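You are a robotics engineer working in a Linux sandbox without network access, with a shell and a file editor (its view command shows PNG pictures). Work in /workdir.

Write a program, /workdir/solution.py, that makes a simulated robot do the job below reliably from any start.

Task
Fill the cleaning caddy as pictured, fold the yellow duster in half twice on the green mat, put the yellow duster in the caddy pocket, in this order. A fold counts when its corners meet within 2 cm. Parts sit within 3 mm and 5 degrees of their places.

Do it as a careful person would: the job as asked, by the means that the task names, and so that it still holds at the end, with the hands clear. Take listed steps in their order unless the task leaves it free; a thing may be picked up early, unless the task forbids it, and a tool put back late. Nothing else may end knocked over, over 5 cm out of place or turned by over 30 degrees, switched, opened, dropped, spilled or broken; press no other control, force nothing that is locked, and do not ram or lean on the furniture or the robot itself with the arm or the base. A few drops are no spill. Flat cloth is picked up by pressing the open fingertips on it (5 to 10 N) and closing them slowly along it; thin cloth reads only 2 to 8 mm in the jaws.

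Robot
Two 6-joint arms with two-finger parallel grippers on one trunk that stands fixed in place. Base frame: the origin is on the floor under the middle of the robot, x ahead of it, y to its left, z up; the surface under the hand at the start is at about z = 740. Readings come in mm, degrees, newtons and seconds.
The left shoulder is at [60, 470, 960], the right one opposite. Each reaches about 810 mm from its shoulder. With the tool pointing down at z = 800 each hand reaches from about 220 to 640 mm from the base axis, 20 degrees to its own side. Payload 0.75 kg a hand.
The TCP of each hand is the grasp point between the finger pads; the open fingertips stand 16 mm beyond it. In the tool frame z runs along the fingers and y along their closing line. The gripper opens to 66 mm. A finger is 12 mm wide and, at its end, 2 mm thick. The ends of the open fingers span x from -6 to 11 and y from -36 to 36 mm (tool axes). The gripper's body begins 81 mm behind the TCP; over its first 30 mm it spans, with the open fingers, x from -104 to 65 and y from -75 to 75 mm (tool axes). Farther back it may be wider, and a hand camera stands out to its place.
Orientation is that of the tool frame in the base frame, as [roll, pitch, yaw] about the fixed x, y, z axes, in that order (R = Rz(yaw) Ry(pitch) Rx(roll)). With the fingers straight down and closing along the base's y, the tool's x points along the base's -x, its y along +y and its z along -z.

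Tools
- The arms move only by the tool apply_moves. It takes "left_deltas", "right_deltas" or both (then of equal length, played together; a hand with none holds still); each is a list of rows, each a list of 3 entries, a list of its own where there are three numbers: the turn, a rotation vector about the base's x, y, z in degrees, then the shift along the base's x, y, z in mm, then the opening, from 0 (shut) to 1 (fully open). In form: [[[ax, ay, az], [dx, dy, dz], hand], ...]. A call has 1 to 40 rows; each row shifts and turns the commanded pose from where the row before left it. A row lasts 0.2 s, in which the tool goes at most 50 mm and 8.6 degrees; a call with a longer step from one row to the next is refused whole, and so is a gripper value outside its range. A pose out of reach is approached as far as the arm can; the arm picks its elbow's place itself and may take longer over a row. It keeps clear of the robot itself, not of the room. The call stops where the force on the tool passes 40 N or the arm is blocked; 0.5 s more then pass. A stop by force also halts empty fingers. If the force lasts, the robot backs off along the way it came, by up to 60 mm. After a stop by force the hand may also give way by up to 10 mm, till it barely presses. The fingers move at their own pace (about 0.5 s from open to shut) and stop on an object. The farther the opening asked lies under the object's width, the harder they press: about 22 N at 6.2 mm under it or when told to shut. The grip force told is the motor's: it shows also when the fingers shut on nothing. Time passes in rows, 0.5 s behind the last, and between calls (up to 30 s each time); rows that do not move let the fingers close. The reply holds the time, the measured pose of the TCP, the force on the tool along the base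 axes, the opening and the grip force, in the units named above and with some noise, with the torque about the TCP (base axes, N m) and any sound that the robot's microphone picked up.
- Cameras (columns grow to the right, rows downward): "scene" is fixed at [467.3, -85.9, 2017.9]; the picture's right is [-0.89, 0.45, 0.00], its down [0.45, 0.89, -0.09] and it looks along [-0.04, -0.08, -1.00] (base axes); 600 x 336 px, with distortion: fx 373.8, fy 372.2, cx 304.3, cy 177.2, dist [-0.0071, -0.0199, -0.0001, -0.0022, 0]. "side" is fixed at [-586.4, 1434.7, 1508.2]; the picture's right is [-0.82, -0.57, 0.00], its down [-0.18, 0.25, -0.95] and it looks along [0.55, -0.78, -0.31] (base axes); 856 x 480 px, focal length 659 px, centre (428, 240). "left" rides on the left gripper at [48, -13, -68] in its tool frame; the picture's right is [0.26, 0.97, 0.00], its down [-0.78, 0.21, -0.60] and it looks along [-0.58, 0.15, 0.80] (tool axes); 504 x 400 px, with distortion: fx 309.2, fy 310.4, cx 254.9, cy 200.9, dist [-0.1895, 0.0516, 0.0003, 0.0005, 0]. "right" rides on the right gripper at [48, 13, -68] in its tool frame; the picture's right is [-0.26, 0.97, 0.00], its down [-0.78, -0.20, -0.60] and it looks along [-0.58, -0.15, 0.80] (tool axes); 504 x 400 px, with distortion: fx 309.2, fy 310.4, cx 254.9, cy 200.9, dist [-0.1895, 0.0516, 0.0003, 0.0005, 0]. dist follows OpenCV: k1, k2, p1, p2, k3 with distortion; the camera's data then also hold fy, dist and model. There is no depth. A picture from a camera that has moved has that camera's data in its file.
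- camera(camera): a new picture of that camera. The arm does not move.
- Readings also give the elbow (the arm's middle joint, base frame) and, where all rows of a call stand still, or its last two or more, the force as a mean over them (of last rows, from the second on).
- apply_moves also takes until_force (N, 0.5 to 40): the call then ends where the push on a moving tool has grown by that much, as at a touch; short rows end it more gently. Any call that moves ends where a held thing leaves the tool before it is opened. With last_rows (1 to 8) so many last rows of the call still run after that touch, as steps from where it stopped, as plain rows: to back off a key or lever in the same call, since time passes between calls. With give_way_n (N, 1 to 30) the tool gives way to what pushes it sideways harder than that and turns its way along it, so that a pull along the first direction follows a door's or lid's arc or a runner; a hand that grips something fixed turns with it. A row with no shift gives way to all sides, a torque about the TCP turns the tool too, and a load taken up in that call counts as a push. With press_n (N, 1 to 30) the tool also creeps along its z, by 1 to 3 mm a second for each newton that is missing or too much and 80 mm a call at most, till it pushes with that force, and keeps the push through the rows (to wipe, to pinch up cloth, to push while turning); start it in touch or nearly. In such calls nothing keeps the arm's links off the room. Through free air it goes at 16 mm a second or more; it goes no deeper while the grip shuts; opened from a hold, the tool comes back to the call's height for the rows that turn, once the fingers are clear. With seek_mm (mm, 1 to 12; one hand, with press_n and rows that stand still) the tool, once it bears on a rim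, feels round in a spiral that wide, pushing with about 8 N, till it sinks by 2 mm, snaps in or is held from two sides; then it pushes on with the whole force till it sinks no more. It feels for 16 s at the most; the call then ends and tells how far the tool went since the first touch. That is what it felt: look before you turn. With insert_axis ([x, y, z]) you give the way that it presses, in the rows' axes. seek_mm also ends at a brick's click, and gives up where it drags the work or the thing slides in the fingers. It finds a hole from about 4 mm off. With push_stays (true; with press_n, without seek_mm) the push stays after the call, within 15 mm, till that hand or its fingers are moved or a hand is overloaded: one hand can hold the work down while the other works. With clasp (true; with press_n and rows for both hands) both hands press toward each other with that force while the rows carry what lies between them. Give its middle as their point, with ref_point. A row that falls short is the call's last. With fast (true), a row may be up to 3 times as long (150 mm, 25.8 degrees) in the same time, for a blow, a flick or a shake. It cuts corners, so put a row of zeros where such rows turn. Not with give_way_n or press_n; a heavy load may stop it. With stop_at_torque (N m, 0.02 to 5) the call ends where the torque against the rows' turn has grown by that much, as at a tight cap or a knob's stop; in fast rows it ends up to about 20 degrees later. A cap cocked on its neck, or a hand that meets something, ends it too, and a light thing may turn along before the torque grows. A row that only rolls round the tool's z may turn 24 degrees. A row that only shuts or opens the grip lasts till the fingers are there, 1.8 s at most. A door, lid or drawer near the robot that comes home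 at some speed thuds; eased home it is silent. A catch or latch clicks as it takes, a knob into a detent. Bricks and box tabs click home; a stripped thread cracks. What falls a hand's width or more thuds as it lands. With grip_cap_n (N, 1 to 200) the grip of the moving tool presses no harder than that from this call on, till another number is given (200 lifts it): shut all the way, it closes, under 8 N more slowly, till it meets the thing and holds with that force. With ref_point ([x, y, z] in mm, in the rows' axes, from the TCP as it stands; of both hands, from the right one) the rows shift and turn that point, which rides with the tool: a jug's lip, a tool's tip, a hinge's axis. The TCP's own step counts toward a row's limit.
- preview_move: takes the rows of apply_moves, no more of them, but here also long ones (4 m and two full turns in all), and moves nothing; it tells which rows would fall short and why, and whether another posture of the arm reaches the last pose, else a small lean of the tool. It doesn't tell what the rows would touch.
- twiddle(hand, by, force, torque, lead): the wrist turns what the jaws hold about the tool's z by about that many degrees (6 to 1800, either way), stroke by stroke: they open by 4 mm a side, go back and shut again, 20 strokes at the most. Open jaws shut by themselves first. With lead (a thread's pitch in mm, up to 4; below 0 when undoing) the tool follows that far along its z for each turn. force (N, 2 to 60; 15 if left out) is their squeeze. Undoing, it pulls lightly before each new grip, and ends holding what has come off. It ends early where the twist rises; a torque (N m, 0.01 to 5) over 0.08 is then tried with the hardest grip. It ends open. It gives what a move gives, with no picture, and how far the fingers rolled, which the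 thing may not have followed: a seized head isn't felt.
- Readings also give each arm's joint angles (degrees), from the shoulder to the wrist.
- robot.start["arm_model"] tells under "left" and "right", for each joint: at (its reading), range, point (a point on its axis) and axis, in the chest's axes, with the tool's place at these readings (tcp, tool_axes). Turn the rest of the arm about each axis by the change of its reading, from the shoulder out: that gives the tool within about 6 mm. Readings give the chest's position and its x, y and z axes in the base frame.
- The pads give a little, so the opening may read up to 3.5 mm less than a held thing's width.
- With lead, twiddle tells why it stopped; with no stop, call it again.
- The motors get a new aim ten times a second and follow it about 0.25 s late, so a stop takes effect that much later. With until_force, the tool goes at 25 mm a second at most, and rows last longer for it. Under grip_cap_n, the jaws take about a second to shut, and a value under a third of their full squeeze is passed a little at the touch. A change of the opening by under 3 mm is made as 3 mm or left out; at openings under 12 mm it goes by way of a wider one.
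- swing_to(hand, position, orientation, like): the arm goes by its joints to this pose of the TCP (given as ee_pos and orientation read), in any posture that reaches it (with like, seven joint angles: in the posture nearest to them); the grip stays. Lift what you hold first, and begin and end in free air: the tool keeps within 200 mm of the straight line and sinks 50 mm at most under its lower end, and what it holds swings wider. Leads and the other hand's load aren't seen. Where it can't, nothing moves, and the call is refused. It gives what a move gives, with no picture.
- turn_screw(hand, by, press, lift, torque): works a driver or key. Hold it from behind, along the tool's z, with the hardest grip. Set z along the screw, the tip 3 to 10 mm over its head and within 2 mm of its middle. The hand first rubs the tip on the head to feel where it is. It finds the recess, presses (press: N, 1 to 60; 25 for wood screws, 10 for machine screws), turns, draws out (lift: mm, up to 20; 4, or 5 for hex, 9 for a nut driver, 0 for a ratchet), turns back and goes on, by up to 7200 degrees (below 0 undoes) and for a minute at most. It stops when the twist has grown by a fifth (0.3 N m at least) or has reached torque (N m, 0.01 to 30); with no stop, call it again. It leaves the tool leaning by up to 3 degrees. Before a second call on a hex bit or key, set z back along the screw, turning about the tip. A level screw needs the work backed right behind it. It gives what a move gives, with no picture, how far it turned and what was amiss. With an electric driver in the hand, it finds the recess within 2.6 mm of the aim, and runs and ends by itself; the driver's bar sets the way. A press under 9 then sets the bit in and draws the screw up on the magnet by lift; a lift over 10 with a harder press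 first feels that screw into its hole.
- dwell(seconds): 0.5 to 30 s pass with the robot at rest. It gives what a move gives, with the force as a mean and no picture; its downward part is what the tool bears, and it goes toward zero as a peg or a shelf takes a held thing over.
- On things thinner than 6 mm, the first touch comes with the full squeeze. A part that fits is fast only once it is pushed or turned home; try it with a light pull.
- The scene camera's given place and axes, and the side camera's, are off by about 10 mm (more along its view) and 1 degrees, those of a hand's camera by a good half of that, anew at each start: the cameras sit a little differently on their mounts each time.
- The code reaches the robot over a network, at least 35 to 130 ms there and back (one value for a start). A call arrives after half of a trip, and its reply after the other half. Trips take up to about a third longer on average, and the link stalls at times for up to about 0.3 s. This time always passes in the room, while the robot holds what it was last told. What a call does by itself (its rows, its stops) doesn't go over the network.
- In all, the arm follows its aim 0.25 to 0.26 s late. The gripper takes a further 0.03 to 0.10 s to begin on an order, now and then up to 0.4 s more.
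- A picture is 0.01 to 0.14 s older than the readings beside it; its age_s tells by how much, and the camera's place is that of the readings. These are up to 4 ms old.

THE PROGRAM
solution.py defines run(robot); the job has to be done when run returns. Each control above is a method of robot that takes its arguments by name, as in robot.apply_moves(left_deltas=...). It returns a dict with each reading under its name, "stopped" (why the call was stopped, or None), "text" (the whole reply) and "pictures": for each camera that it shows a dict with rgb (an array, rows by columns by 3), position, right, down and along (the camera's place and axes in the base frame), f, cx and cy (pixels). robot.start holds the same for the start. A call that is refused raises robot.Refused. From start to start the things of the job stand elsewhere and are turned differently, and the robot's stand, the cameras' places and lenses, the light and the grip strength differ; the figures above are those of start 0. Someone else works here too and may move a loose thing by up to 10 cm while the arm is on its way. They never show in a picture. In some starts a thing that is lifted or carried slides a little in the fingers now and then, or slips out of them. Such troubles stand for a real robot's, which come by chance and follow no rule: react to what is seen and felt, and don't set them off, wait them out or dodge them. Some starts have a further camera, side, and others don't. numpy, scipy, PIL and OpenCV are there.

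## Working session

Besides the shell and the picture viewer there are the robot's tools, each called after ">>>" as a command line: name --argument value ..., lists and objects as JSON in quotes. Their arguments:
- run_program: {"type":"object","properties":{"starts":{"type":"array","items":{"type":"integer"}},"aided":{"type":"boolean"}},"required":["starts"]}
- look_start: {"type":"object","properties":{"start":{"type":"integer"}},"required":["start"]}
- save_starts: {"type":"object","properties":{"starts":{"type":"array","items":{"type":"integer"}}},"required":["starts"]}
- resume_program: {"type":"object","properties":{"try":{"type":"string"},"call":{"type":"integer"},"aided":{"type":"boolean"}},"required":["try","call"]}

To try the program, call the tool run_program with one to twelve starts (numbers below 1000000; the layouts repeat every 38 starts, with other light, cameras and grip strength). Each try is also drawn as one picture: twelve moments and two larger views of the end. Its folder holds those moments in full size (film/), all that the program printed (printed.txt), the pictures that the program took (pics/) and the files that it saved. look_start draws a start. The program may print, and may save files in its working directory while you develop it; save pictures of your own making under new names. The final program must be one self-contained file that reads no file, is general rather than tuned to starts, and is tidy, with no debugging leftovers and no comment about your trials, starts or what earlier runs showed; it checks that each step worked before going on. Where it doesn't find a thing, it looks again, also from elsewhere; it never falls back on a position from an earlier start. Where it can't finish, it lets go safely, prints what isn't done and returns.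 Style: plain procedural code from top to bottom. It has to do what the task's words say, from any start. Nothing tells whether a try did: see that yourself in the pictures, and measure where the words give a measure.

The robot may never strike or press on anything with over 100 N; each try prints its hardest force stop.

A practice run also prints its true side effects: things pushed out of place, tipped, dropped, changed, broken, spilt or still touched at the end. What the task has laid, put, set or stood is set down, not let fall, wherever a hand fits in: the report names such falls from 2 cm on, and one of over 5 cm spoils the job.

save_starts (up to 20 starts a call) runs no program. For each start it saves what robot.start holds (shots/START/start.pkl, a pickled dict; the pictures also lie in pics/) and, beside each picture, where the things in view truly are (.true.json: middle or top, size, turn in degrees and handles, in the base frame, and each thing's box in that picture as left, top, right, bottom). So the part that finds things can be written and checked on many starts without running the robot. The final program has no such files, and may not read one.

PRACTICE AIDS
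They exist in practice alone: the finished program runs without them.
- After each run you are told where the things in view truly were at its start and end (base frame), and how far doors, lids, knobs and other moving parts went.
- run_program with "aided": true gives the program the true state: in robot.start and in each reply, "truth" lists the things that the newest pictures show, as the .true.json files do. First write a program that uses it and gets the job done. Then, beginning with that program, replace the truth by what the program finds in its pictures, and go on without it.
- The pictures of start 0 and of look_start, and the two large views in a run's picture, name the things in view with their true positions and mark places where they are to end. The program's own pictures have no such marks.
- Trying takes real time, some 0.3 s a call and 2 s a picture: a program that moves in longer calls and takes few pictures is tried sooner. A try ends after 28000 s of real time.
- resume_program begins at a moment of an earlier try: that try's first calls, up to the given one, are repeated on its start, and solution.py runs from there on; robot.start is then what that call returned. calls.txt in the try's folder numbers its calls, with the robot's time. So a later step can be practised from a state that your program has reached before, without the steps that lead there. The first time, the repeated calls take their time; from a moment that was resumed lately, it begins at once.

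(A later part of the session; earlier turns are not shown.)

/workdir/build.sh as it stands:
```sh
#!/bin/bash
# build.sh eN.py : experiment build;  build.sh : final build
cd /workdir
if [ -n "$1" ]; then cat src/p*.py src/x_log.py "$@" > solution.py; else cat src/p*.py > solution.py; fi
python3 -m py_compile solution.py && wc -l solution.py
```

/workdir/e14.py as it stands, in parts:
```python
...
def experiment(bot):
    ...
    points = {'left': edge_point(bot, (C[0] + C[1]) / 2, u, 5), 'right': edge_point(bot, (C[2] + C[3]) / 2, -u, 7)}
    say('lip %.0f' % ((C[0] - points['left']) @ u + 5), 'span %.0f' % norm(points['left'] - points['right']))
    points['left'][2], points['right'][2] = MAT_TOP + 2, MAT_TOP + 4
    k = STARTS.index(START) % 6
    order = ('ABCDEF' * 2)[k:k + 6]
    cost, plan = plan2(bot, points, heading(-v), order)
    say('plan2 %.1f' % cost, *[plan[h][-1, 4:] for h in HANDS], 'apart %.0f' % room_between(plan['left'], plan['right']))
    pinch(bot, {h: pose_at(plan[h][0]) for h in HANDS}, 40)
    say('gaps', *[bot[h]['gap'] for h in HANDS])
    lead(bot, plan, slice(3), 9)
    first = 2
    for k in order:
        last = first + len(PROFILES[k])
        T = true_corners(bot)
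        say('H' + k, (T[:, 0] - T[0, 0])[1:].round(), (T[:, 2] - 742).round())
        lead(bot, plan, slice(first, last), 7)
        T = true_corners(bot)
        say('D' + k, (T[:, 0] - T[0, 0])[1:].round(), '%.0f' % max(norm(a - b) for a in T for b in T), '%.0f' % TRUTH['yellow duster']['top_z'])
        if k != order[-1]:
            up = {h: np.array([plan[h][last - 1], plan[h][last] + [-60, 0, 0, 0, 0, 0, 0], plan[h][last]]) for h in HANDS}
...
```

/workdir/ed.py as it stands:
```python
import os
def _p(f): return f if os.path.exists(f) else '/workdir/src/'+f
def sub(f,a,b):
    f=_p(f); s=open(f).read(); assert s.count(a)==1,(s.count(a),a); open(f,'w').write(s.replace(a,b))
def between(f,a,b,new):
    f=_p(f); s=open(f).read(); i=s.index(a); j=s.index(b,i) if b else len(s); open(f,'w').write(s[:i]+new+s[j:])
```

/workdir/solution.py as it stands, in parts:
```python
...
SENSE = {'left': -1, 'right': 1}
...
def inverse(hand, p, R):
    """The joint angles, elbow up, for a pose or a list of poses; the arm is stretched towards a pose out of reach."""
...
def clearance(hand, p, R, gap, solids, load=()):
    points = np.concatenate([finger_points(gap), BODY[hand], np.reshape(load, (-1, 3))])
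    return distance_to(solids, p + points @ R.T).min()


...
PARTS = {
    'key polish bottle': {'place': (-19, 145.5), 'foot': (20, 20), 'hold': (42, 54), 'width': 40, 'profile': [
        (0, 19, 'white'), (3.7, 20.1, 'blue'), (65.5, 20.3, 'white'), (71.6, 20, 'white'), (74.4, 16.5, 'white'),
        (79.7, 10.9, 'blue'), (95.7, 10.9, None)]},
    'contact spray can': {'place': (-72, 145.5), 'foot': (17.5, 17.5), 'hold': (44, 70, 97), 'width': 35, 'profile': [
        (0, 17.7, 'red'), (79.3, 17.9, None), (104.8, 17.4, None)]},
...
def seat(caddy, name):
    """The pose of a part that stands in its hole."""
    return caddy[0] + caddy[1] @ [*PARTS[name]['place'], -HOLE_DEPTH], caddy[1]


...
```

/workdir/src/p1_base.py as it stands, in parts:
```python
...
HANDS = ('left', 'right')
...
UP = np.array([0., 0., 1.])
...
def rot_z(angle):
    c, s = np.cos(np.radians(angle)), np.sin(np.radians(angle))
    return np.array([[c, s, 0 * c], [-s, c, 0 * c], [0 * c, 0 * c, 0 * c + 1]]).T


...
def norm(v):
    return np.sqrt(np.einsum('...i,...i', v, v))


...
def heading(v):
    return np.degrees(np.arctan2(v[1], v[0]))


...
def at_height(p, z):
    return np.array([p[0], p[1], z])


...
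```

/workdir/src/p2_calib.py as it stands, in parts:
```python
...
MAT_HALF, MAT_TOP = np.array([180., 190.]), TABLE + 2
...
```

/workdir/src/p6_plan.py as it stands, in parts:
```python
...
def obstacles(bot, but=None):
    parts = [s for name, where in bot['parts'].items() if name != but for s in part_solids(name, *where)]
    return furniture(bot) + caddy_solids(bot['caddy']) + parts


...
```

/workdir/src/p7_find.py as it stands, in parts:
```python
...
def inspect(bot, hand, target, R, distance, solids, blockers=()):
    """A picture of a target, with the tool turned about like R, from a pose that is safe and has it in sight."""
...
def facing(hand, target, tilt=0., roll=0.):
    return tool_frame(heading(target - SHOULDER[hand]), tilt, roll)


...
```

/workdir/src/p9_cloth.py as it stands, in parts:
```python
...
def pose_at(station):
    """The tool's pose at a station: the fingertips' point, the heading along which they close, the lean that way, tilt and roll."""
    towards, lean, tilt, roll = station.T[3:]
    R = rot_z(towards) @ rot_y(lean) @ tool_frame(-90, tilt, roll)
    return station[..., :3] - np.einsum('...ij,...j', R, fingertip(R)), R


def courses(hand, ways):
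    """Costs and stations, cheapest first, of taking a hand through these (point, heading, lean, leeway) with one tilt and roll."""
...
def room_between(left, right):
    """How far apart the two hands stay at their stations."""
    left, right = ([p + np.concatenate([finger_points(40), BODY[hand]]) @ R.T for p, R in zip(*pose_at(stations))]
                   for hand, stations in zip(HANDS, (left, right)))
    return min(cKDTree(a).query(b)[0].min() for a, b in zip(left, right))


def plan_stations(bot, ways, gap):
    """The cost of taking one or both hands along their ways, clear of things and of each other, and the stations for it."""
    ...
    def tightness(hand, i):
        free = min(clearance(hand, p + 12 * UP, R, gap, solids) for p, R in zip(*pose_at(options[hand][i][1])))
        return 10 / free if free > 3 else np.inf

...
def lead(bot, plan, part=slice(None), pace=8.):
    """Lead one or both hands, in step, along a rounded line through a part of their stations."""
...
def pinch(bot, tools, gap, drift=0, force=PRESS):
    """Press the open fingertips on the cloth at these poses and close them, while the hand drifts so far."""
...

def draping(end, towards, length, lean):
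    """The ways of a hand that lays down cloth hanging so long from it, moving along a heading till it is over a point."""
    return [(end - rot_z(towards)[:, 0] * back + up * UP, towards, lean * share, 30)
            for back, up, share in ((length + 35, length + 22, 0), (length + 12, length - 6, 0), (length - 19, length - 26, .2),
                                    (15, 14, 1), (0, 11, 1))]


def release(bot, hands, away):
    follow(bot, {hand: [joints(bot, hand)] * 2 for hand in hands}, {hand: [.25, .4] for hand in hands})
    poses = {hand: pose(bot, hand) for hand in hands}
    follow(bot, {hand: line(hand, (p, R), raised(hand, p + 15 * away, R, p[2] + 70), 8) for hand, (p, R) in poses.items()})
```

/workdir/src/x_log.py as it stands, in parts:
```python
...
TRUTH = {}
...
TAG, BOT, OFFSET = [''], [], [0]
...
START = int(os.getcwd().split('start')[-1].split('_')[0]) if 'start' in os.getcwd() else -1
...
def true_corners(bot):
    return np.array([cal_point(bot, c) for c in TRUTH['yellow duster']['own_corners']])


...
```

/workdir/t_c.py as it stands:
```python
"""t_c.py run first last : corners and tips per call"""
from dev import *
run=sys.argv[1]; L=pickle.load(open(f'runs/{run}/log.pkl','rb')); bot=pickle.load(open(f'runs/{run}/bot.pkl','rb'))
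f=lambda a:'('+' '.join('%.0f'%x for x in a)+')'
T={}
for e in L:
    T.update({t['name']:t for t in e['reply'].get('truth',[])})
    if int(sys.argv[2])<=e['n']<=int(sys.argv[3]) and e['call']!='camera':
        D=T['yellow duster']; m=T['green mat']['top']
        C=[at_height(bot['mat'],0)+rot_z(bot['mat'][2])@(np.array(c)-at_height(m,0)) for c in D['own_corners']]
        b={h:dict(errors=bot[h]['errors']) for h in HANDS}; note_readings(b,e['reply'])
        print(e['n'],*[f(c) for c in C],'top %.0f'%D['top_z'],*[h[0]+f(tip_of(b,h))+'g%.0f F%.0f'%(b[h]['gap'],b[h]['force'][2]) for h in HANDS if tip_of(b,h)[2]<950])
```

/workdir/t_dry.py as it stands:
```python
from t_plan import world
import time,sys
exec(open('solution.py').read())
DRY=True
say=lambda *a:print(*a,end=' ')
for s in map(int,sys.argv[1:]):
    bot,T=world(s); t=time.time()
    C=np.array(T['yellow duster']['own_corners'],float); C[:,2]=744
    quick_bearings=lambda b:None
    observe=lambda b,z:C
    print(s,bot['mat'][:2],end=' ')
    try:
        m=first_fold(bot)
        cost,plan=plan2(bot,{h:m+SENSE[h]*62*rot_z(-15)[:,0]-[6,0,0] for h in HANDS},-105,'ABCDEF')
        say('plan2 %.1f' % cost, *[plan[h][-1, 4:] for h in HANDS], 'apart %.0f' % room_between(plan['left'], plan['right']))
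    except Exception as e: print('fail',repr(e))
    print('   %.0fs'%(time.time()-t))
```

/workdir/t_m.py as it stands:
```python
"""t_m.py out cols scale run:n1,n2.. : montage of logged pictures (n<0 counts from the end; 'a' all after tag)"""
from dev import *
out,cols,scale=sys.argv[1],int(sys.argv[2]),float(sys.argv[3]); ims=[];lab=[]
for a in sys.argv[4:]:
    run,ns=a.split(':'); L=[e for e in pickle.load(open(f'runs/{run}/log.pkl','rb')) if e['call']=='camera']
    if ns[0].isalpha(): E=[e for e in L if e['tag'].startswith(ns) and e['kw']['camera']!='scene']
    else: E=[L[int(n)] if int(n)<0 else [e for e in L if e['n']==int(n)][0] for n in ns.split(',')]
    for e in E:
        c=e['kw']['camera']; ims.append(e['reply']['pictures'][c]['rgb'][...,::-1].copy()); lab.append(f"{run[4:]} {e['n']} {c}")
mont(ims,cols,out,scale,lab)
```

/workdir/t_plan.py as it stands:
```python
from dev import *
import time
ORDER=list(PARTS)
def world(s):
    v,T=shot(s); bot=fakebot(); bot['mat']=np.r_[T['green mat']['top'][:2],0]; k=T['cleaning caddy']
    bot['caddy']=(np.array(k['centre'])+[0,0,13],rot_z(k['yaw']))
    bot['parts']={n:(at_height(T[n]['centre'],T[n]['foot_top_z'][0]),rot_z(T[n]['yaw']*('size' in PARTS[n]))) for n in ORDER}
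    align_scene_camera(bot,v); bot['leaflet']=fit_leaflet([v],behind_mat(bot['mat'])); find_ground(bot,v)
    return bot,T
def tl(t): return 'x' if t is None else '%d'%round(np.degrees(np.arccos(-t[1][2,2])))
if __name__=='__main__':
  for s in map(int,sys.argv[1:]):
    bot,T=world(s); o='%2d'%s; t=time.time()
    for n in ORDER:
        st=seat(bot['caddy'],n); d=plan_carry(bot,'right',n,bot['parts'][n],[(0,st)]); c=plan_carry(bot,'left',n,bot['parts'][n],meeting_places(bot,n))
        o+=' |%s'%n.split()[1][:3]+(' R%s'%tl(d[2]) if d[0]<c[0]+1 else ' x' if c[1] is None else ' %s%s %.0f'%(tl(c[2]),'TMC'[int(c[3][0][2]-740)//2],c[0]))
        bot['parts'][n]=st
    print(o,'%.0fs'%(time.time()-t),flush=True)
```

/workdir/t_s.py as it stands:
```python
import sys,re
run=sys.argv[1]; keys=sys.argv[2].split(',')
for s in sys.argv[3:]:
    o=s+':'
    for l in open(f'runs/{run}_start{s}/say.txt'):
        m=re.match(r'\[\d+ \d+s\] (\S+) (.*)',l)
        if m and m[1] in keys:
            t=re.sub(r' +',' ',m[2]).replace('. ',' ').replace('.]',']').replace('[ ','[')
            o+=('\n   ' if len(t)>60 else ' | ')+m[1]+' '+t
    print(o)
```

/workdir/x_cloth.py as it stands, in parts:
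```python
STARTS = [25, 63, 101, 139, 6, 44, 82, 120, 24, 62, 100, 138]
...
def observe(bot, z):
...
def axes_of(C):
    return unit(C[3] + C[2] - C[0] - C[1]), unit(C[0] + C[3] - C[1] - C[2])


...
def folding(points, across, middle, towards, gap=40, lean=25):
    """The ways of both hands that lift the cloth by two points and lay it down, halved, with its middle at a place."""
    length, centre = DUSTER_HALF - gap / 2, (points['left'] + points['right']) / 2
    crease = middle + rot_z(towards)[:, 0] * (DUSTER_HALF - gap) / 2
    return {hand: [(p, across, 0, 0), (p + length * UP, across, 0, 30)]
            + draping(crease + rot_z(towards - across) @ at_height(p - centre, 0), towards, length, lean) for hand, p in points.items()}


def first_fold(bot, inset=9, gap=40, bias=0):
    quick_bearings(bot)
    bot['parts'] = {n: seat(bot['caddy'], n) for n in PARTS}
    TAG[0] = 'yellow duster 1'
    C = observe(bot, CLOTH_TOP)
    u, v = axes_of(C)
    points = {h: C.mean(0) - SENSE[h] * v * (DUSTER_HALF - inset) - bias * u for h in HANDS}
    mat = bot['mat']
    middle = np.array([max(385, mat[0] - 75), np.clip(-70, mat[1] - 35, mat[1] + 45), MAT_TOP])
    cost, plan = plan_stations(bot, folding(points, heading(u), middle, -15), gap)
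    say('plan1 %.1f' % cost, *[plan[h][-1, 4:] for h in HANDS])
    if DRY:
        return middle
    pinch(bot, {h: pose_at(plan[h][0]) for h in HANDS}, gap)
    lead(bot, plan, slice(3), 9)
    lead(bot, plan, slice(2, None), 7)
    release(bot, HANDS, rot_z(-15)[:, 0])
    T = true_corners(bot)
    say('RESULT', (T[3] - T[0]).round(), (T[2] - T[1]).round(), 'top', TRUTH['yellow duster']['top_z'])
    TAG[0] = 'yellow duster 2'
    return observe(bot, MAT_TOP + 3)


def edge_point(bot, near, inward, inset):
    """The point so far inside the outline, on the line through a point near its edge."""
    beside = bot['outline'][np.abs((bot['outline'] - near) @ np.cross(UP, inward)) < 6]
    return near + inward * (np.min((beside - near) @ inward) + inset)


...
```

>>> run_program --starts '[25,63,101,139,6,44]' --aided true

```text
start 25: the program ran to its end; ended at 203 s after 45 calls; force stops 0; side effects: none; picture: runs/027_start25/film.png
truly, at the start (base frame, mm): cleaning caddy middle [457.0, -351.0, 753.0], turned -86.0 degrees; contact spray can middle [427.0, 279.0, 792.0], turned 131.0 degrees; key polish bottle middle [557.0, 435.0, 788.0], turned 116.0 degrees; swab tube middle [473.0, 352.0, 782.0], turned -149.0 degrees; key brush middle [659.0, 313.0, 786.0], turned -10.0 degrees; head cleaner bottle middle [732.0, 371.0, 775.0], turned -66.0 degrees; fader grease pot middle [599.0, 293.0, 763.0], turned -95.0 degrees; dust blower middle [498.0, 279.0, 794.0], turned -48.0 degrees; cleaning cassette box middle [350.0, 383.0, 773.0], turned -75.0 degrees; screen wipes pack middle [316.0, 279.0, 770.0], turned -15.0 degrees; yellow duster middle [448.0, -10.0, 743.0], its own corners [[298.0, 131.0, 743.0], [306.0, -150.0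, 744.0], [590.0, -146.0, 743.0], [581.0, 135.0, 743.0]], 100% lying open; green mat top [460.0, 15.0, 742.0], turned -90.0 degrees; caddy pocket top [384.0, -356.0, 746.0], turned -86.0 degrees; orange patch lead middle [455.0, 562.0, 742.0]; purple patch lead middle [545.0, 562.0, 742.0]; caddy leaflet middle [744.0, 15.0, 873.0], turned -90.0 degrees
truly, at the end (base frame, mm): cleaning caddy middle [457.0, -351.0, 753.0], turned -86.0 degrees; contact spray can middle [427.0, 279.0, 792.0], turned 131.0 degrees; key polish bottle middle [557.0, 435.0, 788.0], turned 116.0 degrees; swab tube middle [473.0, 352.0, 782.0], turned -149.0 degrees; key brush middle [659.0, 313.0, 786.0], turned -10.0 degrees; head cleaner bottle middle [732.0, 371.0, 775.0], turned -66.0 degrees; fader grease pot middle [599.0, 293.0, 763.0], turned -95.0 degrees; dust blower middle [498.0, 279.0, 794.0], turned -48.0 degrees; cleaning cassette box middle [350.0, 383.0, 773.0], turned -75.0 degrees; screen wipes pack middle [316.0, 279.0, 770.0], turned -15.0 degrees; yellow duster middle [366.0, -68.0, 748.0], its own corners [[447.0, -2.0, 746.0], [426.0, -7.0, 743.0], [440.0, -19.0, 743.0], [443.0, -8.0, 744.0]], 27% lying open; green mat top [460.0, 15.0, 742.0], turned -90.0 degrees; caddy pocket top [384.0, -356.0, 746.0], turned -86.0 degrees; yellow patch lead middle [365.0, 637.0, 742.0]; yellow patch plug middle [343.0, 734.0, 745.0], turned -177.0 degrees; yellow patch plug middle [387.0, 734.0, 745.0], turned -176.0 degrees

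start 63: the program ran to its end; ended at 202 s after 41 calls; force stops 0; side effects: none; picture: runs/027_start63/film.png
truly, at the start (base frame, mm): cleaning caddy middle [457.0, -351.0, 753.0], turned -86.0 degrees; contact spray can middle [427.0, 279.0, 792.0], turned 131.0 degrees; key polish bottle middle [557.0, 435.0, 788.0], turned 116.0 degrees; swab tube middle [473.0, 352.0, 782.0], turned -149.0 degrees; key brush middle [659.0, 313.0, 786.0], turned -10.0 degrees; head cleaner bottle middle [732.0, 371.0, 775.0], turned -66.0 degrees; fader grease pot middle [599.0, 292.0, 763.0], turned -95.0 degrees; dust blower middle [498.0, 278.0, 794.0], turned -48.0 degrees; cleaning cassette box middle [350.0, 383.0, 773.0], turned -75.0 degrees; screen wipes pack middle [316.0, 279.0, 770.0], turned -15.0 degrees; yellow duster middle [448.0, -10.0, 743.0], its own corners [[298.0, 131.0, 743.0], [306.0, -150.0, 744.0], [590.0, -146.0, 743.0], [581.0, 135.0, 743.0]], 100% lying open; green mat top [460.0, 15.0, 742.0], turned -90.0 degrees; caddy pocket top [384.0, -356.0, 746.0], turned -86.0 degrees; caddy leaflet middle [744.0, 15.0, 873.0], turned -90.0 degrees
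truly, at the end (base frame, mm): cleaning caddy middle [457.0, -351.0, 753.0], turned -86.0 degrees; contact spray can middle [427.0, 279.0, 792.0], turned 131.0 degrees; key polish bottle middle [557.0, 435.0, 788.0], turned 116.0 degrees; swab tube middle [473.0, 352.0, 782.0], turned -149.0 degrees; key brush middle [659.0, 313.0, 786.0], turned -10.0 degrees; head cleaner bottle middle [732.0, 371.0, 775.0], turned -66.0 degrees; fader grease pot middle [599.0, 292.0, 763.0], turned -95.0 degrees; dust blower middle [498.0, 278.0, 794.0], turned -48.0 degrees; cleaning cassette box middle [350.0, 383.0, 773.0], turned -75.0 degrees; screen wipes pack middle [316.0, 279.0, 770.0], turned -15.0 degrees; yellow duster middle [365.0, -67.0, 747.0], its own corners [[442.0, 7.0, 744.0], [425.0, -9.0, 743.0], [434.0, -16.0, 744.0], [440.0, 0.0, 743.0]], 28% lying open; green mat top [460.0, 15.0, 742.0], turned -90.0 degrees; caddy pocket top [384.0, -356.0, 746.0], turned -86.0 degrees; yellow patch lead middle [365.0, 637.0, 742.0]; orange patch plug middle [433.0, 659.0, 745.0], turned -177.0 degrees; orange patch lead middle [455.0, 562.0, 742.0]

start 101: the program ran to its end; ended at 197 s after 43 calls; force stops 0; side effects: none; picture: runs/027_start101/film.png
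truly, at the start (base frame, mm): cleaning caddy middle [457.0, -351.0, 753.0], turned -86.0 degrees; contact spray can middle [427.0, 279.0, 792.0], turned 131.0 degrees; key polish bottle middle [557.0, 435.0, 788.0], turned 116.0 degrees; swab tube middle [473.0, 352.0, 782.0], turned -149.0 degrees; key brush middle [659.0, 313.0, 786.0], turned -10.0 degrees; head cleaner bottle middle [732.0, 371.0, 775.0], turned -66.0 degrees; fader grease pot middle [599.0, 292.0, 763.0], turned -95.0 degrees; dust blower middle [498.0, 278.0, 794.0], turned -48.0 degrees; cleaning cassette box middle [350.0, 383.0, 773.0], turned -75.0 degrees; screen wipes pack middle [316.0, 279.0, 770.0], turned -15.0 degrees; yellow duster middle [448.0, -10.0, 743.0], its own corners [[298.0, 131.0, 743.0], [306.0, -150.0, 744.0], [590.0, -146.0, 743.0], [581.0, 135.0, 743.0]], 100% lying open; green mat top [460.0, 15.0, 742.0], turned -90.0 degrees; caddy pocket top [384.0, -356.0, 746.0], turned -86.0 degrees; orange patch lead middle [455.0, 562.0, 742.0]; purple patch lead middle [545.0, 562.0, 742.0]; caddy leaflet middle [744.0, 15.0, 873.0], turned -90.0 degrees
truly, at the end (base frame, mm): cleaning caddy middle [457.0, -351.0, 753.0], turned -86.0 degrees; contact spray can middle [427.0, 279.0, 792.0], turned 131.0 degrees; key polish bottle middle [557.0, 435.0, 788.0], turned 116.0 degrees; swab tube middle [473.0, 352.0, 782.0], turned -149.0 degrees; key brush middle [659.0, 313.0, 786.0], turned -10.0 degrees; head cleaner bottle middle [732.0, 371.0, 775.0], turned -66.0 degrees; fader grease pot middle [599.0, 292.0, 763.0], turned -95.0 degrees; dust blower middle [498.0, 278.0, 794.0], turned -48.0 degrees; cleaning cassette box middle [350.0, 383.0, 773.0], turned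 -75.0 degrees; screen wipes pack middle [316.0, 279.0, 770.0], turned -15.0 degrees; yellow duster middle [366.0, -69.0, 748.0], its own corners [[447.0, -6.0, 747.0], [430.0, -10.0, 743.0], [441.0, -12.0, 744.0], [443.0, -17.0, 745.0]], 25% lying open; green mat top [460.0, 15.0, 742.0], turned -90.0 degrees; caddy pocket top [384.0, -356.0, 746.0], turned -86.0 degrees; yellow patch lead middle [365.0, 637.0, 742.0]; orange patch lead middle [455.0, 562.0, 742.0]; orange patch plug middle [477.0, 659.0, 745.0], turned -176.0 degrees

start 139: the program ran to its end; ended at 209 s after 45 calls; force stops 0; side effects: none; picture: runs/027_start139/film.png
truly, at the start (base frame, mm): cleaning caddy middle [457.0, -351.0, 753.0], turned -86.0 degrees; contact spray can middle [427.0, 279.0, 792.0], turned 131.0 degrees; key polish bottle middle [557.0, 435.0, 788.0], turned 116.0 degrees; swab tube middle [473.0, 352.0, 782.0], turned -149.0 degrees; key brush middle [659.0, 313.0, 786.0], turned -10.0 degrees; head cleaner bottle middle [732.0, 371.0, 775.0], turned -66.0 degrees; fader grease pot middle [599.0, 292.0, 763.0], turned -95.0 degrees; dust blower middle [498.0, 278.0, 794.0], turned -48.0 degrees; cleaning cassette box middle [350.0, 383.0, 773.0], turned -75.0 degrees; screen wipes pack middle [316.0, 279.0, 770.0], turned -15.0 degrees; yellow duster middle [448.0, -10.0, 743.0], its own corners [[298.0, 131.0, 743.0], [306.0, -150.0, 744.0], [590.0, -146.0, 743.0], [581.0, 135.0, 743.0]], 100% lying open; green mat top [460.0, 15.0, 742.0], turned -90.0 degrees; caddy pocket top [384.0, -356.0, 746.0], turned -86.0 degrees; yellow patch plug middle [343.0, 734.0, 745.0], turned -177.0 degrees; yellow patch plug middle [387.0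, 734.0, 745.0], turned -176.0 degrees; yellow patch lead middle [365.0, 637.0, 742.0]
truly, at the end (base frame, mm): cleaning caddy middle [457.0, -351.0, 753.0], turned -86.0 degrees; contact spray can middle [427.0, 279.0, 792.0], turned 131.0 degrees; key polish bottle middle [557.0, 435.0, 788.0], turned 116.0 degrees; swab tube middle [473.0, 352.0, 782.0], turned -149.0 degrees; key brush middle [659.0, 313.0, 786.0], turned -10.0 degrees; head cleaner bottle middle [732.0, 371.0, 775.0], turned -66.0 degrees; fader grease pot middle [599.0, 292.0, 763.0], turned -95.0 degrees; dust blower middle [498.0, 278.0, 794.0], turned -48.0 degrees; cleaning cassette box middle [350.0, 383.0, 773.0], turned -75.0 degrees; screen wipes pack middle [316.0, 279.0, 770.0], turned -15.0 degrees; yellow duster middle [365.0, -71.0, 747.0], its own corners [[446.0, -3.0, 746.0], [428.0, -12.0, 743.0], [436.0, -21.0, 744.0], [442.0, -9.0, 744.0]], 27% lying open; green mat top [460.0, 15.0, 742.0], turned -90.0 degrees; caddy pocket top [384.0, -356.0, 746.0], turned -86.0 degrees; yellow patch lead middle [365.0, 637.0, 742.0]; yellow patch plug middle [343.0, 734.0, 745.0], turned -177.0 degrees; yellow patch plug middle [387.0, 734.0, 745.0], turned -176.0 degrees

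start 6: the program ran to its end; ended at 208 s after 47 calls; force stops 0; side effects: none; picture: runs/027_start6/film.png
truly, at the start (base frame, mm): cleaning caddy middle [464.0, -347.0, 753.0], turned -80.0 degrees; contact spray can middle [631.0, 370.0, 792.0], turned 12.0 degrees; key polish bottle middle [752.0, 305.0, 788.0], turned -61.0 degrees; swab tube middle [378.0, 331.0, 782.0], turned -53.0 degrees; key brush middle [497.0, 314.0, 786.0], turned -1.0 degrees; head cleaner bottle middle [391.0, 260.0, 775.0], turned -114.0 degrees; fader grease pot middle [303.0, 300.0, 763.0], turned 80.0 degrees; dust blower middle [585.0, 444.0, 794.0], turned -179.0 degrees; cleaning cassette box middle [437.0, 412.0, 773.0], turned -73.0 degrees; screen wipes pack middle [563.0, 325.0, 770.0], turned 84.0 degrees; yellow duster middle [449.0, 23.0, 743.0], its own corners [[302.0, 168.0, 743.0], [304.0, -113.0, 744.0], [587.0, -116.0, 743.0], [586.0, 165.0, 743.0]], 100% lying open; green mat top [460.0, 15.0, 742.0], turned -90.0 degrees; caddy pocket top [392.0, -359.0, 746.0], turned -80.0 degrees; yellow patch plug middle [343.0, 734.0, 745.0], turned -177.0 degrees; yellow patch plug middle [387.0, 734.0, 745.0], turned -176.0 degrees; yellow patch lead middle [365.0, 637.0, 742.0]
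truly, at the end (base frame, mm): cleaning caddy middle [464.0, -347.0, 753.0], turned -80.0 degrees; contact spray can middle [631.0, 370.0, 792.0], turned 12.0 degrees; key polish bottle middle [752.0, 305.0, 788.0], turned -61.0 degrees; swab tube middle [378.0, 331.0, 782.0], turned -53.0 degrees; key brush middle [497.0, 314.0, 786.0], turned -1.0 degrees; head cleaner bottle middle [391.0, 260.0, 775.0], turned -114.0 degrees; fader grease pot middle [303.0, 300.0, 763.0], turned 80.0 degrees; dust blower middle [585.0, 444.0, 794.0], turned -179.0 degrees; cleaning cassette box middle [437.0, 412.0, 773.0], turned -73.0 degrees; screen wipes pack middle [563.0, 325.0, 770.0], turned 84.0 degrees; yellow duster middle [387.0, -101.0, 747.0], its own corners [[448.0, 10.0, 744.0], [440.0, 4.0, 743.0], [461.0, -211.0, 741.0], [481.0, -172.0, 743.0]], 39% lying open; green mat top [460.0, 15.0, 742.0], turned -90.0 degrees; caddy pocket top [392.0, -359.0, 746.0], turned -80.0 degrees; yellow patch lead middle [365.0, 637.0, 742.0]; yellow patch plug middle [343.0, 734.0, 745.0], turned -177.0 degrees; yellow patch plug middle [387.0, 734.0, 745.0], turned -176.0 degrees

start 44: the program ran to its end; ended at 205 s after 43 calls; force stops 0; side effects: none; picture: runs/027_start44/film.png
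truly, at the start (base frame, mm): cleaning caddy middle [464.0, -347.0, 753.0], turned -80.0 degrees; contact spray can middle [631.0, 370.0, 792.0], turned 12.0 degrees; key polish bottle middle [752.0, 305.0, 788.0], turned -61.0 degrees; swab tube middle [378.0, 331.0, 782.0], turned -53.0 degrees; key brush middle [497.0, 314.0, 786.0], turned -1.0 degrees; head cleaner bottle middle [391.0, 260.0, 775.0], turned -114.0 degrees; fader grease pot middle [303.0, 300.0, 763.0], turned 80.0 degrees; dust blower middle [585.0, 444.0, 794.0], turned -179.0 degrees; cleaning cassette box middle [437.0, 412.0, 773.0], turned -73.0 degrees; screen wipes pack middle [563.0, 325.0, 770.0], turned 84.0 degrees; yellow duster middle [449.0, 23.0, 743.0], its own corners [[302.0, 168.0, 743.0], [304.0, -113.0, 744.0], [587.0, -116.0, 743.0], [586.0, 165.0, 743.0]], 100% lying open; green mat top [460.0, 15.0, 742.0], turned -90.0 degrees; caddy pocket top [392.0, -359.0, 746.0], turned -80.0 degrees
truly, at the end (base frame, mm): cleaning caddy middle [464.0, -347.0, 753.0], turned -80.0 degrees; contact spray can middle [631.0, 370.0, 792.0], turned 12.0 degrees; key polish bottle middle [752.0, 305.0, 788.0], turned -61.0 degrees; swab tube middle [378.0, 331.0, 782.0], turned -53.0 degrees; key brush middle [497.0, 314.0, 786.0], turned -1.0 degrees; head cleaner bottle middle [391.0, 260.0, 775.0], turned -114.0 degrees; fader grease pot middle [303.0, 300.0, 763.0], turned 80.0 degrees; dust blower middle [585.0, 444.0, 794.0], turned -179.0 degrees; cleaning cassette box middle [437.0, 412.0, 773.0], turned -73.0 degrees; screen wipes pack middle [563.0, 325.0, 770.0], turned 84.0 degrees; yellow duster middle [371.0, -68.0, 747.0], its own corners [[450.0, 3.0, 745.0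], [432.0, -5.0, 743.0], [442.0, -14.0, 743.0], [444.0, -8.0, 744.0]], 27% lying open; green mat top [460.0, 15.0, 742.0], turned -90.0 degrees; caddy pocket top [392.0, -359.0, 746.0], turned -80.0 degrees; yellow patch lead middle [365.0, 637.0, 742.0]; yellow patch plug middle [343.0, 734.0, 745.0], turned -177.0 degrees; yellow patch plug middle [387.0, 734.0, 745.0], turned -176.0 degrees
```

```bash
cd /workdir && python3 t_s.py 027 RESULT,lip,gaps,HA,DA,HB,DB,HC,DC,HD,DD,HE,DE,HF,DF,RESULT2 25 63 101 139 6 44; python3 t_m.py v/a.png 3 1.1 027_start25:-1 027_start63:-1 027_start101:-1 027_start139:-1 027_start6:-1 027_start44:-1
```

```text
25: | RESULT [10 -6 -2] [3 -3 -3] top 755.0 | lip -2 span 128 | gaps 3.4 1.9 | HA [-27 -19 -4] [14 19 12 14] | DA [-31 -31 -3] 35 771 | HB [-24 -20 -4] [14 16 18 13] | DB [-25 -6 -3] 27 771 | HC [-20 -18 -6] [12 13 10 10] | DC [-17 -6 -4] 19 773 | HD [-21 -17 -5] [10 15 10 10] | DD [-18 -7 -4] 19 772 | HE [-24 -23 -6] [14 16 13 13] | DE [-17 -8 -4] 18 772 | HF [-20 -20 -5] [15 16 13 13] | DF [-20 -6 -4] 21 772 | RESULT2 [-21 -5 -3] [-7 -17 -3] [-4 -6 -2] max 22 top 768.0
63: | RESULT [8 -6 -2] [2 -3 -3] top 756.0 | lip -0 span 127 | gaps 3.5 1.8 | HB [-28 -26 -7] [18 17 12 14] | DB [-16 -7 -1] 25 774 | HC [-33 -15 -5] [14 13 10 11] | DC [-17 -7 -3] 23 770 | HD [-19 -16 -5] [14 15 11 11] | DD [-16 -7 -1] 27 769 | HE [-25 -17 -4] [19 17 14 15] | DE [-15 -8 -3] 25 769 | HF [-24 -22 -5] [19 18 15 16] | DF [-17 -7 -2] 25 770 | HA [-18 -15 -6] [17 20 15 15] | DA [-17 -8 -2] 24 770 | RESULT2 [-17 -16 -1] [-8 -23 0] [-2 -7 -1] max 24 top 767.0
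101: | RESULT [11 -5 -1] [3 -2 -2] top 755.0 | lip -3 span 127 | gaps 3.3 4.3 | HC [-27 -24 -11] [13 11 8 12] | DC [-16 -9 -4] 17 770 | HD [-29 -26 -8] [12 11 7 12] | DD [-15 -7 -3] 15 772 | HE [-27 -21 -5] [15 13 10 16] | DE [-16 -7 -3] 17 772 | HF [-25 -18 -4] [15 14 10 16] | DF [-18 -3 -3] 18 772 | HA [-24 -17 -5] [14 15 11 15] | DA [-19 -4 -4] 19 772 | HB [-23 -16 -5] [15 14 10 15] | DB [-15 -5 -3] 16 773 | RESULT2 [-17 -4 -4] [-6 -6 -3] [-4 -11 -2] max 18 top 773.0
139: | RESULT [12 -4 -1] [1 1 -3] top 755.0 | lip -1 span 129 | gaps 3.4 3.6 | HD [-29 -21 -4] [13 18 10 12] | DD [-19 -7 -3] 25 771 | HE [-26 -19 -4] [16 18 13 14] | DE [-17 -10 -4] 23 772 | HF [-24 -15 -3] [18 19 14 15] | DF [-20 -9 -3] 24 772 | HA [-19 -16 -4] [17 22 15 16] | DA [-23 -9 -3] 24 772 | HB [-25 -15 -4] [16 18 12 14] | DB [-19 -9 -3] 22 772 | HC [-27 -16 -4] [13 14 9 11] | DC [-17 -9 -3] 20 772 | RESULT2 [-18 -9 -3] [-10 -18 -2] [-4 -6 -2] max 21 top 767.0
6: | RESULT [6 -14 -1] [13 -14 -2] top 758.0 | lip -7 span 128 | gaps 2.0 1.7 | HE [-20 -81 33] [12 14 1 1] | DE [-8 11 39] 165 776 | HF [-10 -51 -1] [13 14 5 1] | DF [-8 9 40] 190 773 | HA [-8 -27 11] [12 14 -1 1] | DA [-21 10 35] 203 772 | HB [-4 -82 0] [13 16 -1 1] | DB [-12 6 39] 202 773 | HC [-3 -66 -14] [10 12 14 1] | DC [-10 18 35] 225 771 | HD [-4 -35 -6] [11 13 -1 1] | DD [-7 14 34] 221 774 | RESULT2 [-8 -6 -1] [14 -221 -3] [34 -182 -1] max 221 top 774.0
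44: | RESULT [9 -6 -1] [3 -3 -3] top 756.0 | lip -1 span 129 | gaps 3.7 2.2 | HF [-31 -14 -2] [18 20 13 16] | DF [-19 -8 -2] 24 769 | HA [-18 -15 -5] [16 23 15 17] | DA [-23 -7 -4] 23 769 | HB [-17 -13 -5] [17 21 17 17] | DB [-18 -8 -3] 20 769 | HC [-14 -15 -9] [14 16 11 13] | DC [-18 -9 -3] 19 770 | HD [-12 -13 -7] [14 19 13 14] | DD [-18 -8 -2] 20 770 | HE [-15 -16 -9] [17 19 14 16] | DE [-17 -7 -5] 19 770 | RESULT2 [-18 -8 -2] [-8 -17 -2] [-6 -11 -1] max 20 top 767.0
```

View /workdir/v/a.png

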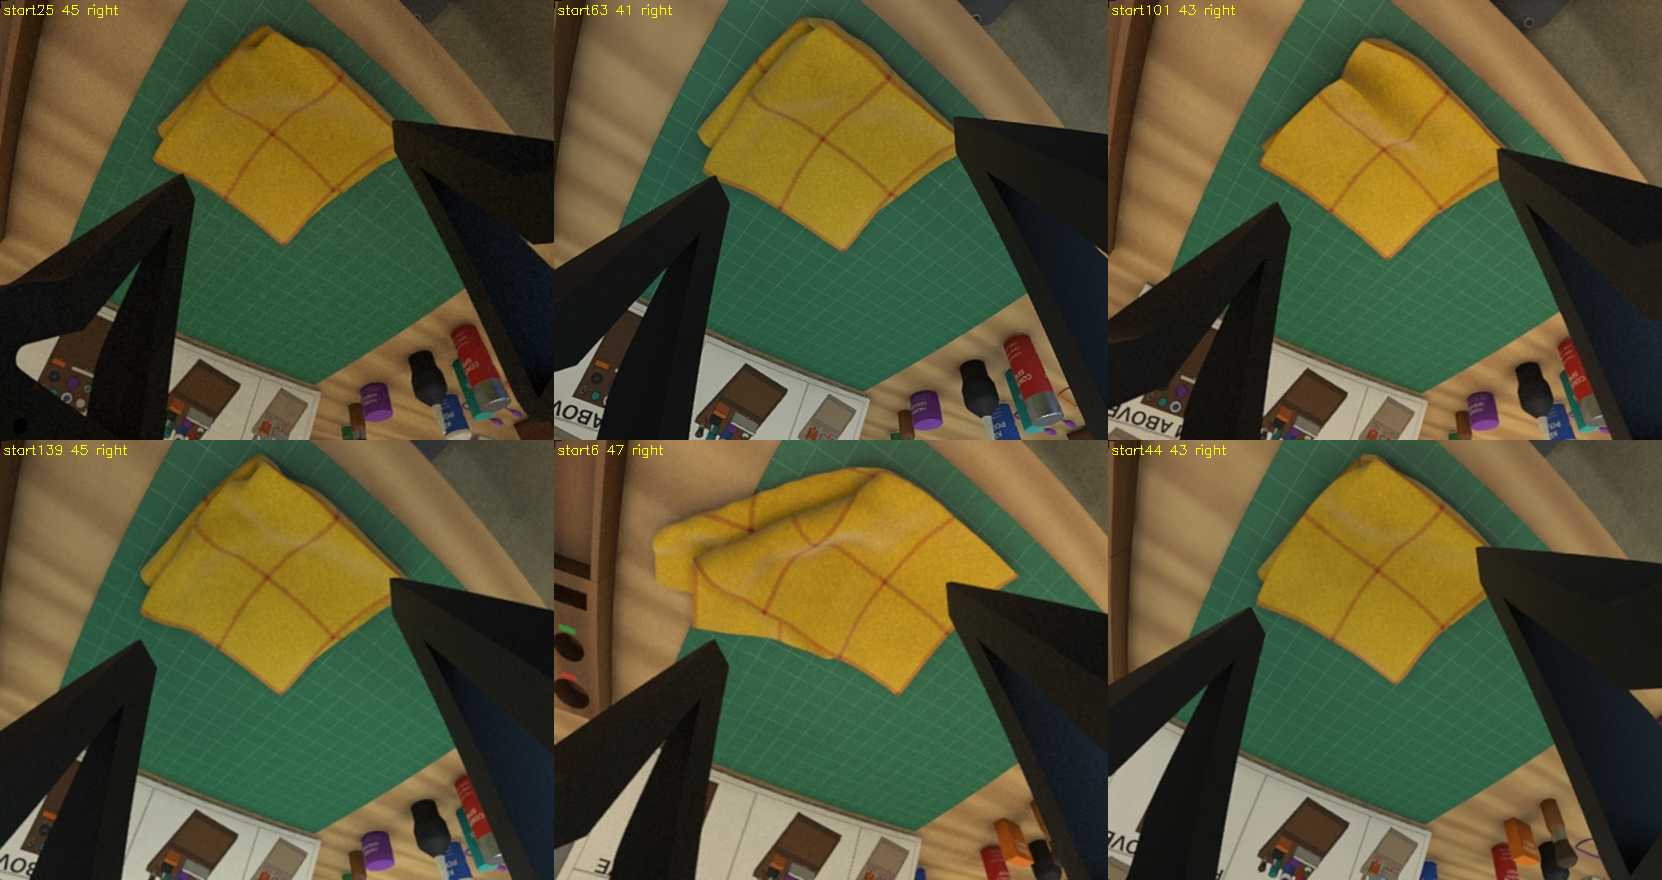

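```bash
cd /workdir && head -3 runs/027_start6/say.txt; python3 t_c.py 027_start6 7 19; head -3 runs/027_start44/say.txt;  python3 t_c.py 027_start44 7 16
```

```text
[6 8s] seen [304. 163.] [ 306. -112.] [ 583. -114.] [581. 160.]
[6 8s] plan1 4.0 [0. 0. 0.] [ 25.  -3. 180.]
[16 54s] RESULT [  6. -14.  -1.] [ 13. -14.  -2.] top 758.0
7 (300 166 743) (302 -115 744) (585 -117 743) (584 164 743) top 745 l(441 157 784)g40 F2
8 (300 166 743) (302 -115 744) (585 -117 743) (584 164 743) top 745 l(442 156 784)g40 F0 r(441 -107 784)g40 F2
9 (300 166 743) (302 -115 744) (585 -117 743) (584 164 743) top 745 l(441 157 749)g40 F2 r(442 -109 747)g40 F3
10 (300 166 743) (302 -115 744) (585 -117 743) (584 164 743) top 745 l(441 157 748)g40 F3 r(442 -109 747)g40 F2
11 (300 166 743) (302 -115 744) (585 -117 743) (584 164 743) top 745 l(441 157 748)g40 F2 r(444 -108 749)g40 F-5
12 (320 168 743) (319 -114 744) (548 -127 743) (566 154 743) top 757 l(443 157 744)g2 F5 r(444 -107 744)g3 F6
13 (314 144 756) (243 -129 759) (247 -142 775) (318 129 759) top 898 l(315 132 885)g2 F-2 r(251 -122 885)g3 F-2
14 (346 136 744) (277 -139 745) (292 -154 743) (352 122 743) top 765 l(465 93 754)g2 F-3 r(401 -161 753)g3 F1
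15 (346 137 744) (277 -138 745) (290 -152 743) (352 123 743) top 760 l(465 94 753)g27 F-4 r(402 -163 752)g27 F1
16 (346 137 744) (277 -138 745) (290 -152 743) (352 123 743) top 758 l(479 90 823)g27 F-3 r(417 -168 820)g27 F-4
17 (346 137 744) (277 -138 745) (290 -152 743) (352 123 743) top 758
19 (346 137 744) (277 -138 745) (290 -152 743) (352 123 743) top 758 l(318 -4 784)g40 F2
[6 8s] seen [301. 162.] [ 304. -112.] [ 581. -113.] [579. 160.]
[6 8s] plan1 4.0 [0. 0. 0.] [ 25.  -3. 180.]
[15 55s] RESULT [ 9. -6. -1.] [ 3. -3. -3.] top 756.0
7 (297 166 743) (301 -114 744) (584 -116 743) (581 165 743) top 745 l(438 156 784)g40 F1
8 (297 166 743) (301 -114 744) (584 -116 743) (581 165 743) top 745 l(439 156 784)g40 F2 r(441 -106 783)g40 F2
9 (297 166 743) (301 -114 744) (584 -116 743) (581 165 743) top 745 l(438 157 748)g40 F3 r(442 -107 748)g40 F2
10 (297 166 743) (301 -114 744) (584 -116 743) (581 165 743) top 745 l(438 156 748)g40 F-4 r(442 -107 748)g40 F2
11 (314 167 743) (320 -115 744) (569 -114 743) (560 168 743) top 756 l(440 157 744)g4 F4 r(444 -107 743)g4 F6
12 (310 147 757) (246 -127 759) (251 -132 757) (317 141 760) top 898 l(316 133 885)g2 F-2 r(252 -122 885)g2 F-1
13 (348 138 744) (278 -136 745) (280 -139 743) (357 132 743) top 766 l(467 93 755)g2 F-2 r(401 -162 752)g2 F2
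14 (348 138 744) (277 -136 746) (280 -139 743) (357 132 743) top 765 l(466 94 753)g26 F-2 r(403 -163 751)g26 F2
15 (348 138 744) (277 -136 746) (280 -139 743) (357 132 743) top 756 l(480 89 824)g26 F-3 r(418 -168 820)g26 F-4
16 (348 138 744) (277 -136 746) (280 -139 743) (357 132 743) top 756
```

```bash
cd /workdir && python3 - <<'E'
from ed import *
between('p9_cloth.py','def draping(','def release(','''def draping(end, towards, lean):
    """The ways of a hand that trails hanging cloth along a heading and lays it down, till it is over a point."""
    return [(end - rot_z(towards)[:, 0] * back + up * UP, towards, lean * share, 30)
            for back, up, share in ((196, 142, .3), (176, 120, .3), (112, 104, .5), (52, 60, .8), (12, 14, 1), (0, 11, 1))]


''')
sub('/workdir/x_cloth.py',"at_height(p - centre, 0), towards, length, lean)","at_height(p - centre, 0), towards, lean)")
sub('/workdir/x_cloth.py',"say('RESULT', (T[3] - T[0]).round(), (T[2] - T[1]).round(), 'top', TRUTH['yellow duster']['top_z'])","say('RESULT', ((T[3] - T[0]) @ rot_z(-15))[:2].round(), ((T[2] - T[1]) @ rot_z(-15))[:2].round())")
sub('/workdir/x_cloth.py',"    lead(bot, plan, slice(3), 9)\n","    say('gaps', *[bot[h]['gap'] for h in HANDS])\n    lead(bot, plan, slice(3), 9)\n    say('H1', (true_corners(bot)[:, 2] - 742).round())\n")
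E
cat > e15.py <<'E'
def plan2(bot, points, across, leans):
    centre = (points['left'] + points['right']) / 2
    end, t = np.array([385, np.clip(-60, bot['mat'][1] - 100, bot['mat'][1] + 100), MAT_TOP]), -180
    ways = {}
    for h, p in points.items():
        e = end + rot_z(t - across) @ at_height(p - centre, 0)
        ways[h] = [(p, across, 0, 0), (p + 125 * UP, across, 0, 30)]
        ways[h] += [(a, b, c, 30 if i < 4 else 5) for lean in leans for i, (a, b, c, _) in enumerate(draping(e, t, lean))]
    return plan_stations(bot, ways, 40)


def experiment(bot):
    k = STARTS.index(START)
    bias1, bias2, inset = (0, 3, 6)[k % 3], (0, 4)[k % 2], (0, 4, 8)[k // 2 % 3]
    say('cfg', bias1, bias2, inset)
    C = first_fold(bot, bias=bias1)
    u, v = axes_of(C)
    near = edge_point(bot, (C[0] + C[1]) / 2 + bias2 * v, u, 5)
    points = {'left': near, 'right': edge_point(bot, near + 130 * u, -u, inset)}
    say('lip %.0f' % (((C[0] + C[1]) / 2 - points['left']) @ u + 5), 'skew %.0f' % ((C[2] + C[3] - C[0] - C[1]) @ v / 2))
    u = np.cross(v, UP)
    points['right'] = edge_point(bot, near + 130 * u, -u, inset)
    points['left'][2], points['right'][2] = MAT_TOP + 2, MAT_TOP + 4
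    leans = (45, 20, 35) if k % 4 < 2 else (35, 20, 45)
    cost, plan = plan2(bot, points, heading(-v), leans)
    say('plan2 %.1f' % cost, *[plan[h][-1, 4:] for h in HANDS], 'apart %.0f' % room_between(plan['left'], plan['right']))
    pinch(bot, {h: pose_at(plan[h][0]) for h in HANDS}, 40)
    say('gaps', *[bot[h]['gap'] for h in HANDS])
    lead(bot, plan, slice(3), 9)
    first = 2
    say('H', (true_corners(bot)[:, 2] - 742).round())
    for k in leans:
        last = first + 6
        lead(bot, plan, slice(first, last), 7)
        T = true_corners(bot)
        say('D', k, (T[:, 0] - T[0, 0])[1:].round(), (T[:, 1] - T[0, 1])[1:].round(), '%.0f' % max(norm(a - b) for a in T for b in T))
        if k != leans[-1]:
            up = {h: np.array([plan[h][last - 1], plan[h][last] + [-60, 0, 0, 0, 0, 0, 0], plan[h][last]]) for h in HANDS}
            lead(bot, up, slice(None), 12)
        first = last
    release(bot, HANDS, np.array([-1., 0, 0]))
    T = true_corners(bot)
    say('R %.0f' % max(norm(a - b) for a in T for b in T), TRUTH['yellow duster']['top_z'])
    TAG[0] = 'yellow duster 3'
    C = observe(bot, MAT_TOP + 8)
    inspect(bot, 'right', C.mean(0), facing('right', C.mean(0)), 250, obstacles(bot))
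E
./build.sh x_cloth.py e15.py; sed -i "s/'ABCDEF'/(45,20,35)/" t_dry.py; python3 t_dry.py 0 4 3 2 16
```

```text
2067 solution.py
0 [ 410. -185.] plan1 6.6 [-5. 21.  0.] [ 25.   0. 180.] fail TypeError("'NoneType' object is not subscriptable")
   0s
4 [460.  15.] plan1 4.1 [5. 3. 0.] [ 25.   0. 180.] fail TypeError("'NoneType' object is not subscriptable")
   2s
3 [460. -85.] plan1 4.3 [-5.  6.  0.] [ 25.   0. 180.] fail TypeError("'NoneType' object is not subscriptable")
   2s
2 [510. -35.] plan1 5.4 [-5.  9.  0.] [ 25.   0. 180.] fail TypeError("'NoneType' object is not subscriptable")
   2s
16 [ 510. -135.] plan1 7.0 [-5. 21.  0.] [ 25.   0. 180.] fail TypeError("'NoneType' object is not subscriptable")
   2s
```

```bash
cd /workdir && cat > t_x.py <<'E'
from t_plan import world
exec(open('solution.py').read())
bot,T=world(24); S=obstacles(bot)
for x in (340,385,420):
  for lean in (15,25,35,45):
    o='%d %d'%(x,lean)
    for h,tilt in (('left',-21),('right',0)):
        p,R=pose_at(np.array([x,-60-62*SENSE[h],753,-180,lean,tilt,180.]))
        o+=' | %s free %d'%(inverse(h,p,R).round().astype(int),clearance(h,p,R,40,S[:2]))
    print(o)
E
python3 t_x.py
```

```text
340 15 | [ 60  40  93  -5  22 -28] free 7 | [ 57  32 106 -22  36 164] free 7
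340 25 | [ 64  39  97 -41  18   6] free 3 | [  61   32  110  -43   33 -173] free 3
340 35 | [ 68  40 100 -78  22  41] free 0 | [  66   33  113  -64   36 -150] free 0
340 45 | [ 71  42 102 -97  31  59] free -2 | [  70   36  115  -79   42 -132] free -2
385 15 | [ 56  43  86   0  26 -37] free 7 | [ 52  35  99 -19  38 156] free 7
385 25 | [ 59  42  91 -30  18 -10] free 3 | [ 56  34 104 -40  33 178] free 3
385 35 | [ 62  42  95 -72  19  31] free 0 | [  60   35  108  -63   34 -157] free 0
385 45 | [ 66  44  98 -98  27  55] free -2 | [  63   38  111  -81   40 -137] free -2
420 15 | [ 52  46  79   3  29 -43] free 7 | [ 49  39  92 -17  40 151] free 7
420 25 | [ 56  45  85 -21  20 -21] free 3 | [ 52  37  99 -37  34 171] free 3
420 35 | [ 59  45  90 -64  18  19] free 0 | [  56   37  104  -61   33 -164] free 0
420 45 | [ 62  46  93 -96  24  50] free -2 | [  59   39  107  -81   38 -141] free -2
```

```bash
cd /workdir && python3 - <<'E'
from ed import *
sub('p9_cloth.py',"""        free = min(clearance(hand, p + 12 * UP, R, gap, solids) for p, R in zip(*pose_at(options[hand][i][1])))""","""        poses = enumerate(zip(*pose_at(options[hand][i][1])))
        free = min(clearance(hand, p + 12 * UP, R, 15 if k else gap, solids) for k, (p, R) in poses)""")
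E
./build.sh x_cloth.py e15.py; cat > t_dr.py <<'E'
from t_plan import world
import time,sys
exec(open('solution.py').read())
bot,T=world(24); bot['parts']={n:seat(bot['caddy'],n) for n in PARTS}
def W(c,th,end,t,lean):
    U=rot_z(th)[:,0]; w={}
    for h in HANDS:
        a=c+SENSE[h]*64*U; e=end+rot_z(t+90)[:,0]*SENSE[h]*64
        w[h]=[(a,th-90,0,0),(a+121*UP,th-90,0,30)]+[(p,b,l,30 if i<4 else 0) for i,(p,b,l,_) in enumerate(draping(e,t,lean))]
    return w
rough_cost=lambda ways: sum(min([np.inf] + [cost for cost, _ in courses(hand, ways[hand])]) for hand in ways)
c=np.array([382,-70,742.])
for lean in (30,45):
  for t in (-105,-120,-135,-150,-165,60,75,90):
    o=[]
    for x in range(300,460,30):
        for y in range(-170,60,30):
            o.append((rough_cost(W(c,-15 if t<0 else -15,np.array([x,y,742.]),t,lean)),x,y) if t<0 else (np.inf,x,y))
    out=[]
    for r,x,y in sorted(o)[:8]:
        if r==np.inf: break
        k,p=plan_stations(bot,W(c,-15,np.array([x,y,742.]),t,lean),40)
        if p: out.append((float(round(k,1)),x,y,[p[h][:,4].astype(int).tolist()+p[h][0,5:].astype(int).tolist() for h in HANDS]))
    if t<0: print(lean,t,sum(r<np.inf for r,_,_ in o),sorted(out)[:1],[o[1:3] for o in sorted(out)[1:]],flush=True)
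E
python3 t_dr.py
```

```text
2068 solution.py
30 -105 10 [] []
30 -120 20 [(10.7, 360, -50, [[0, 0, 9, 9, 15, 24, 30, 30, -21, 180], [0, 0, 39, 34, 20, 24, 30, 30, 0, 180]])] [(360, -80)]
30 -135 32 [(9.4, 390, -50, [[0, 0, 9, 9, 15, 24, 30, 30, -24, 180], [0, 0, 39, 39, 20, 24, 30, 30, 0, 180]])] [(360, -50)]
30 -150 37 [(11.3, 360, -20, [[0, 0, 9, 9, 15, 24, 30, 30, -21, 180], [0, 0, 39, 29, 15, 24, 30, 30, 0, 180]])] []
30 -165 44 [] []
45 -105 4 [] []
45 -120 12 [] []
45 -135 25 [] []
45 -150 36 [] []
45 -165 43 [] []
```

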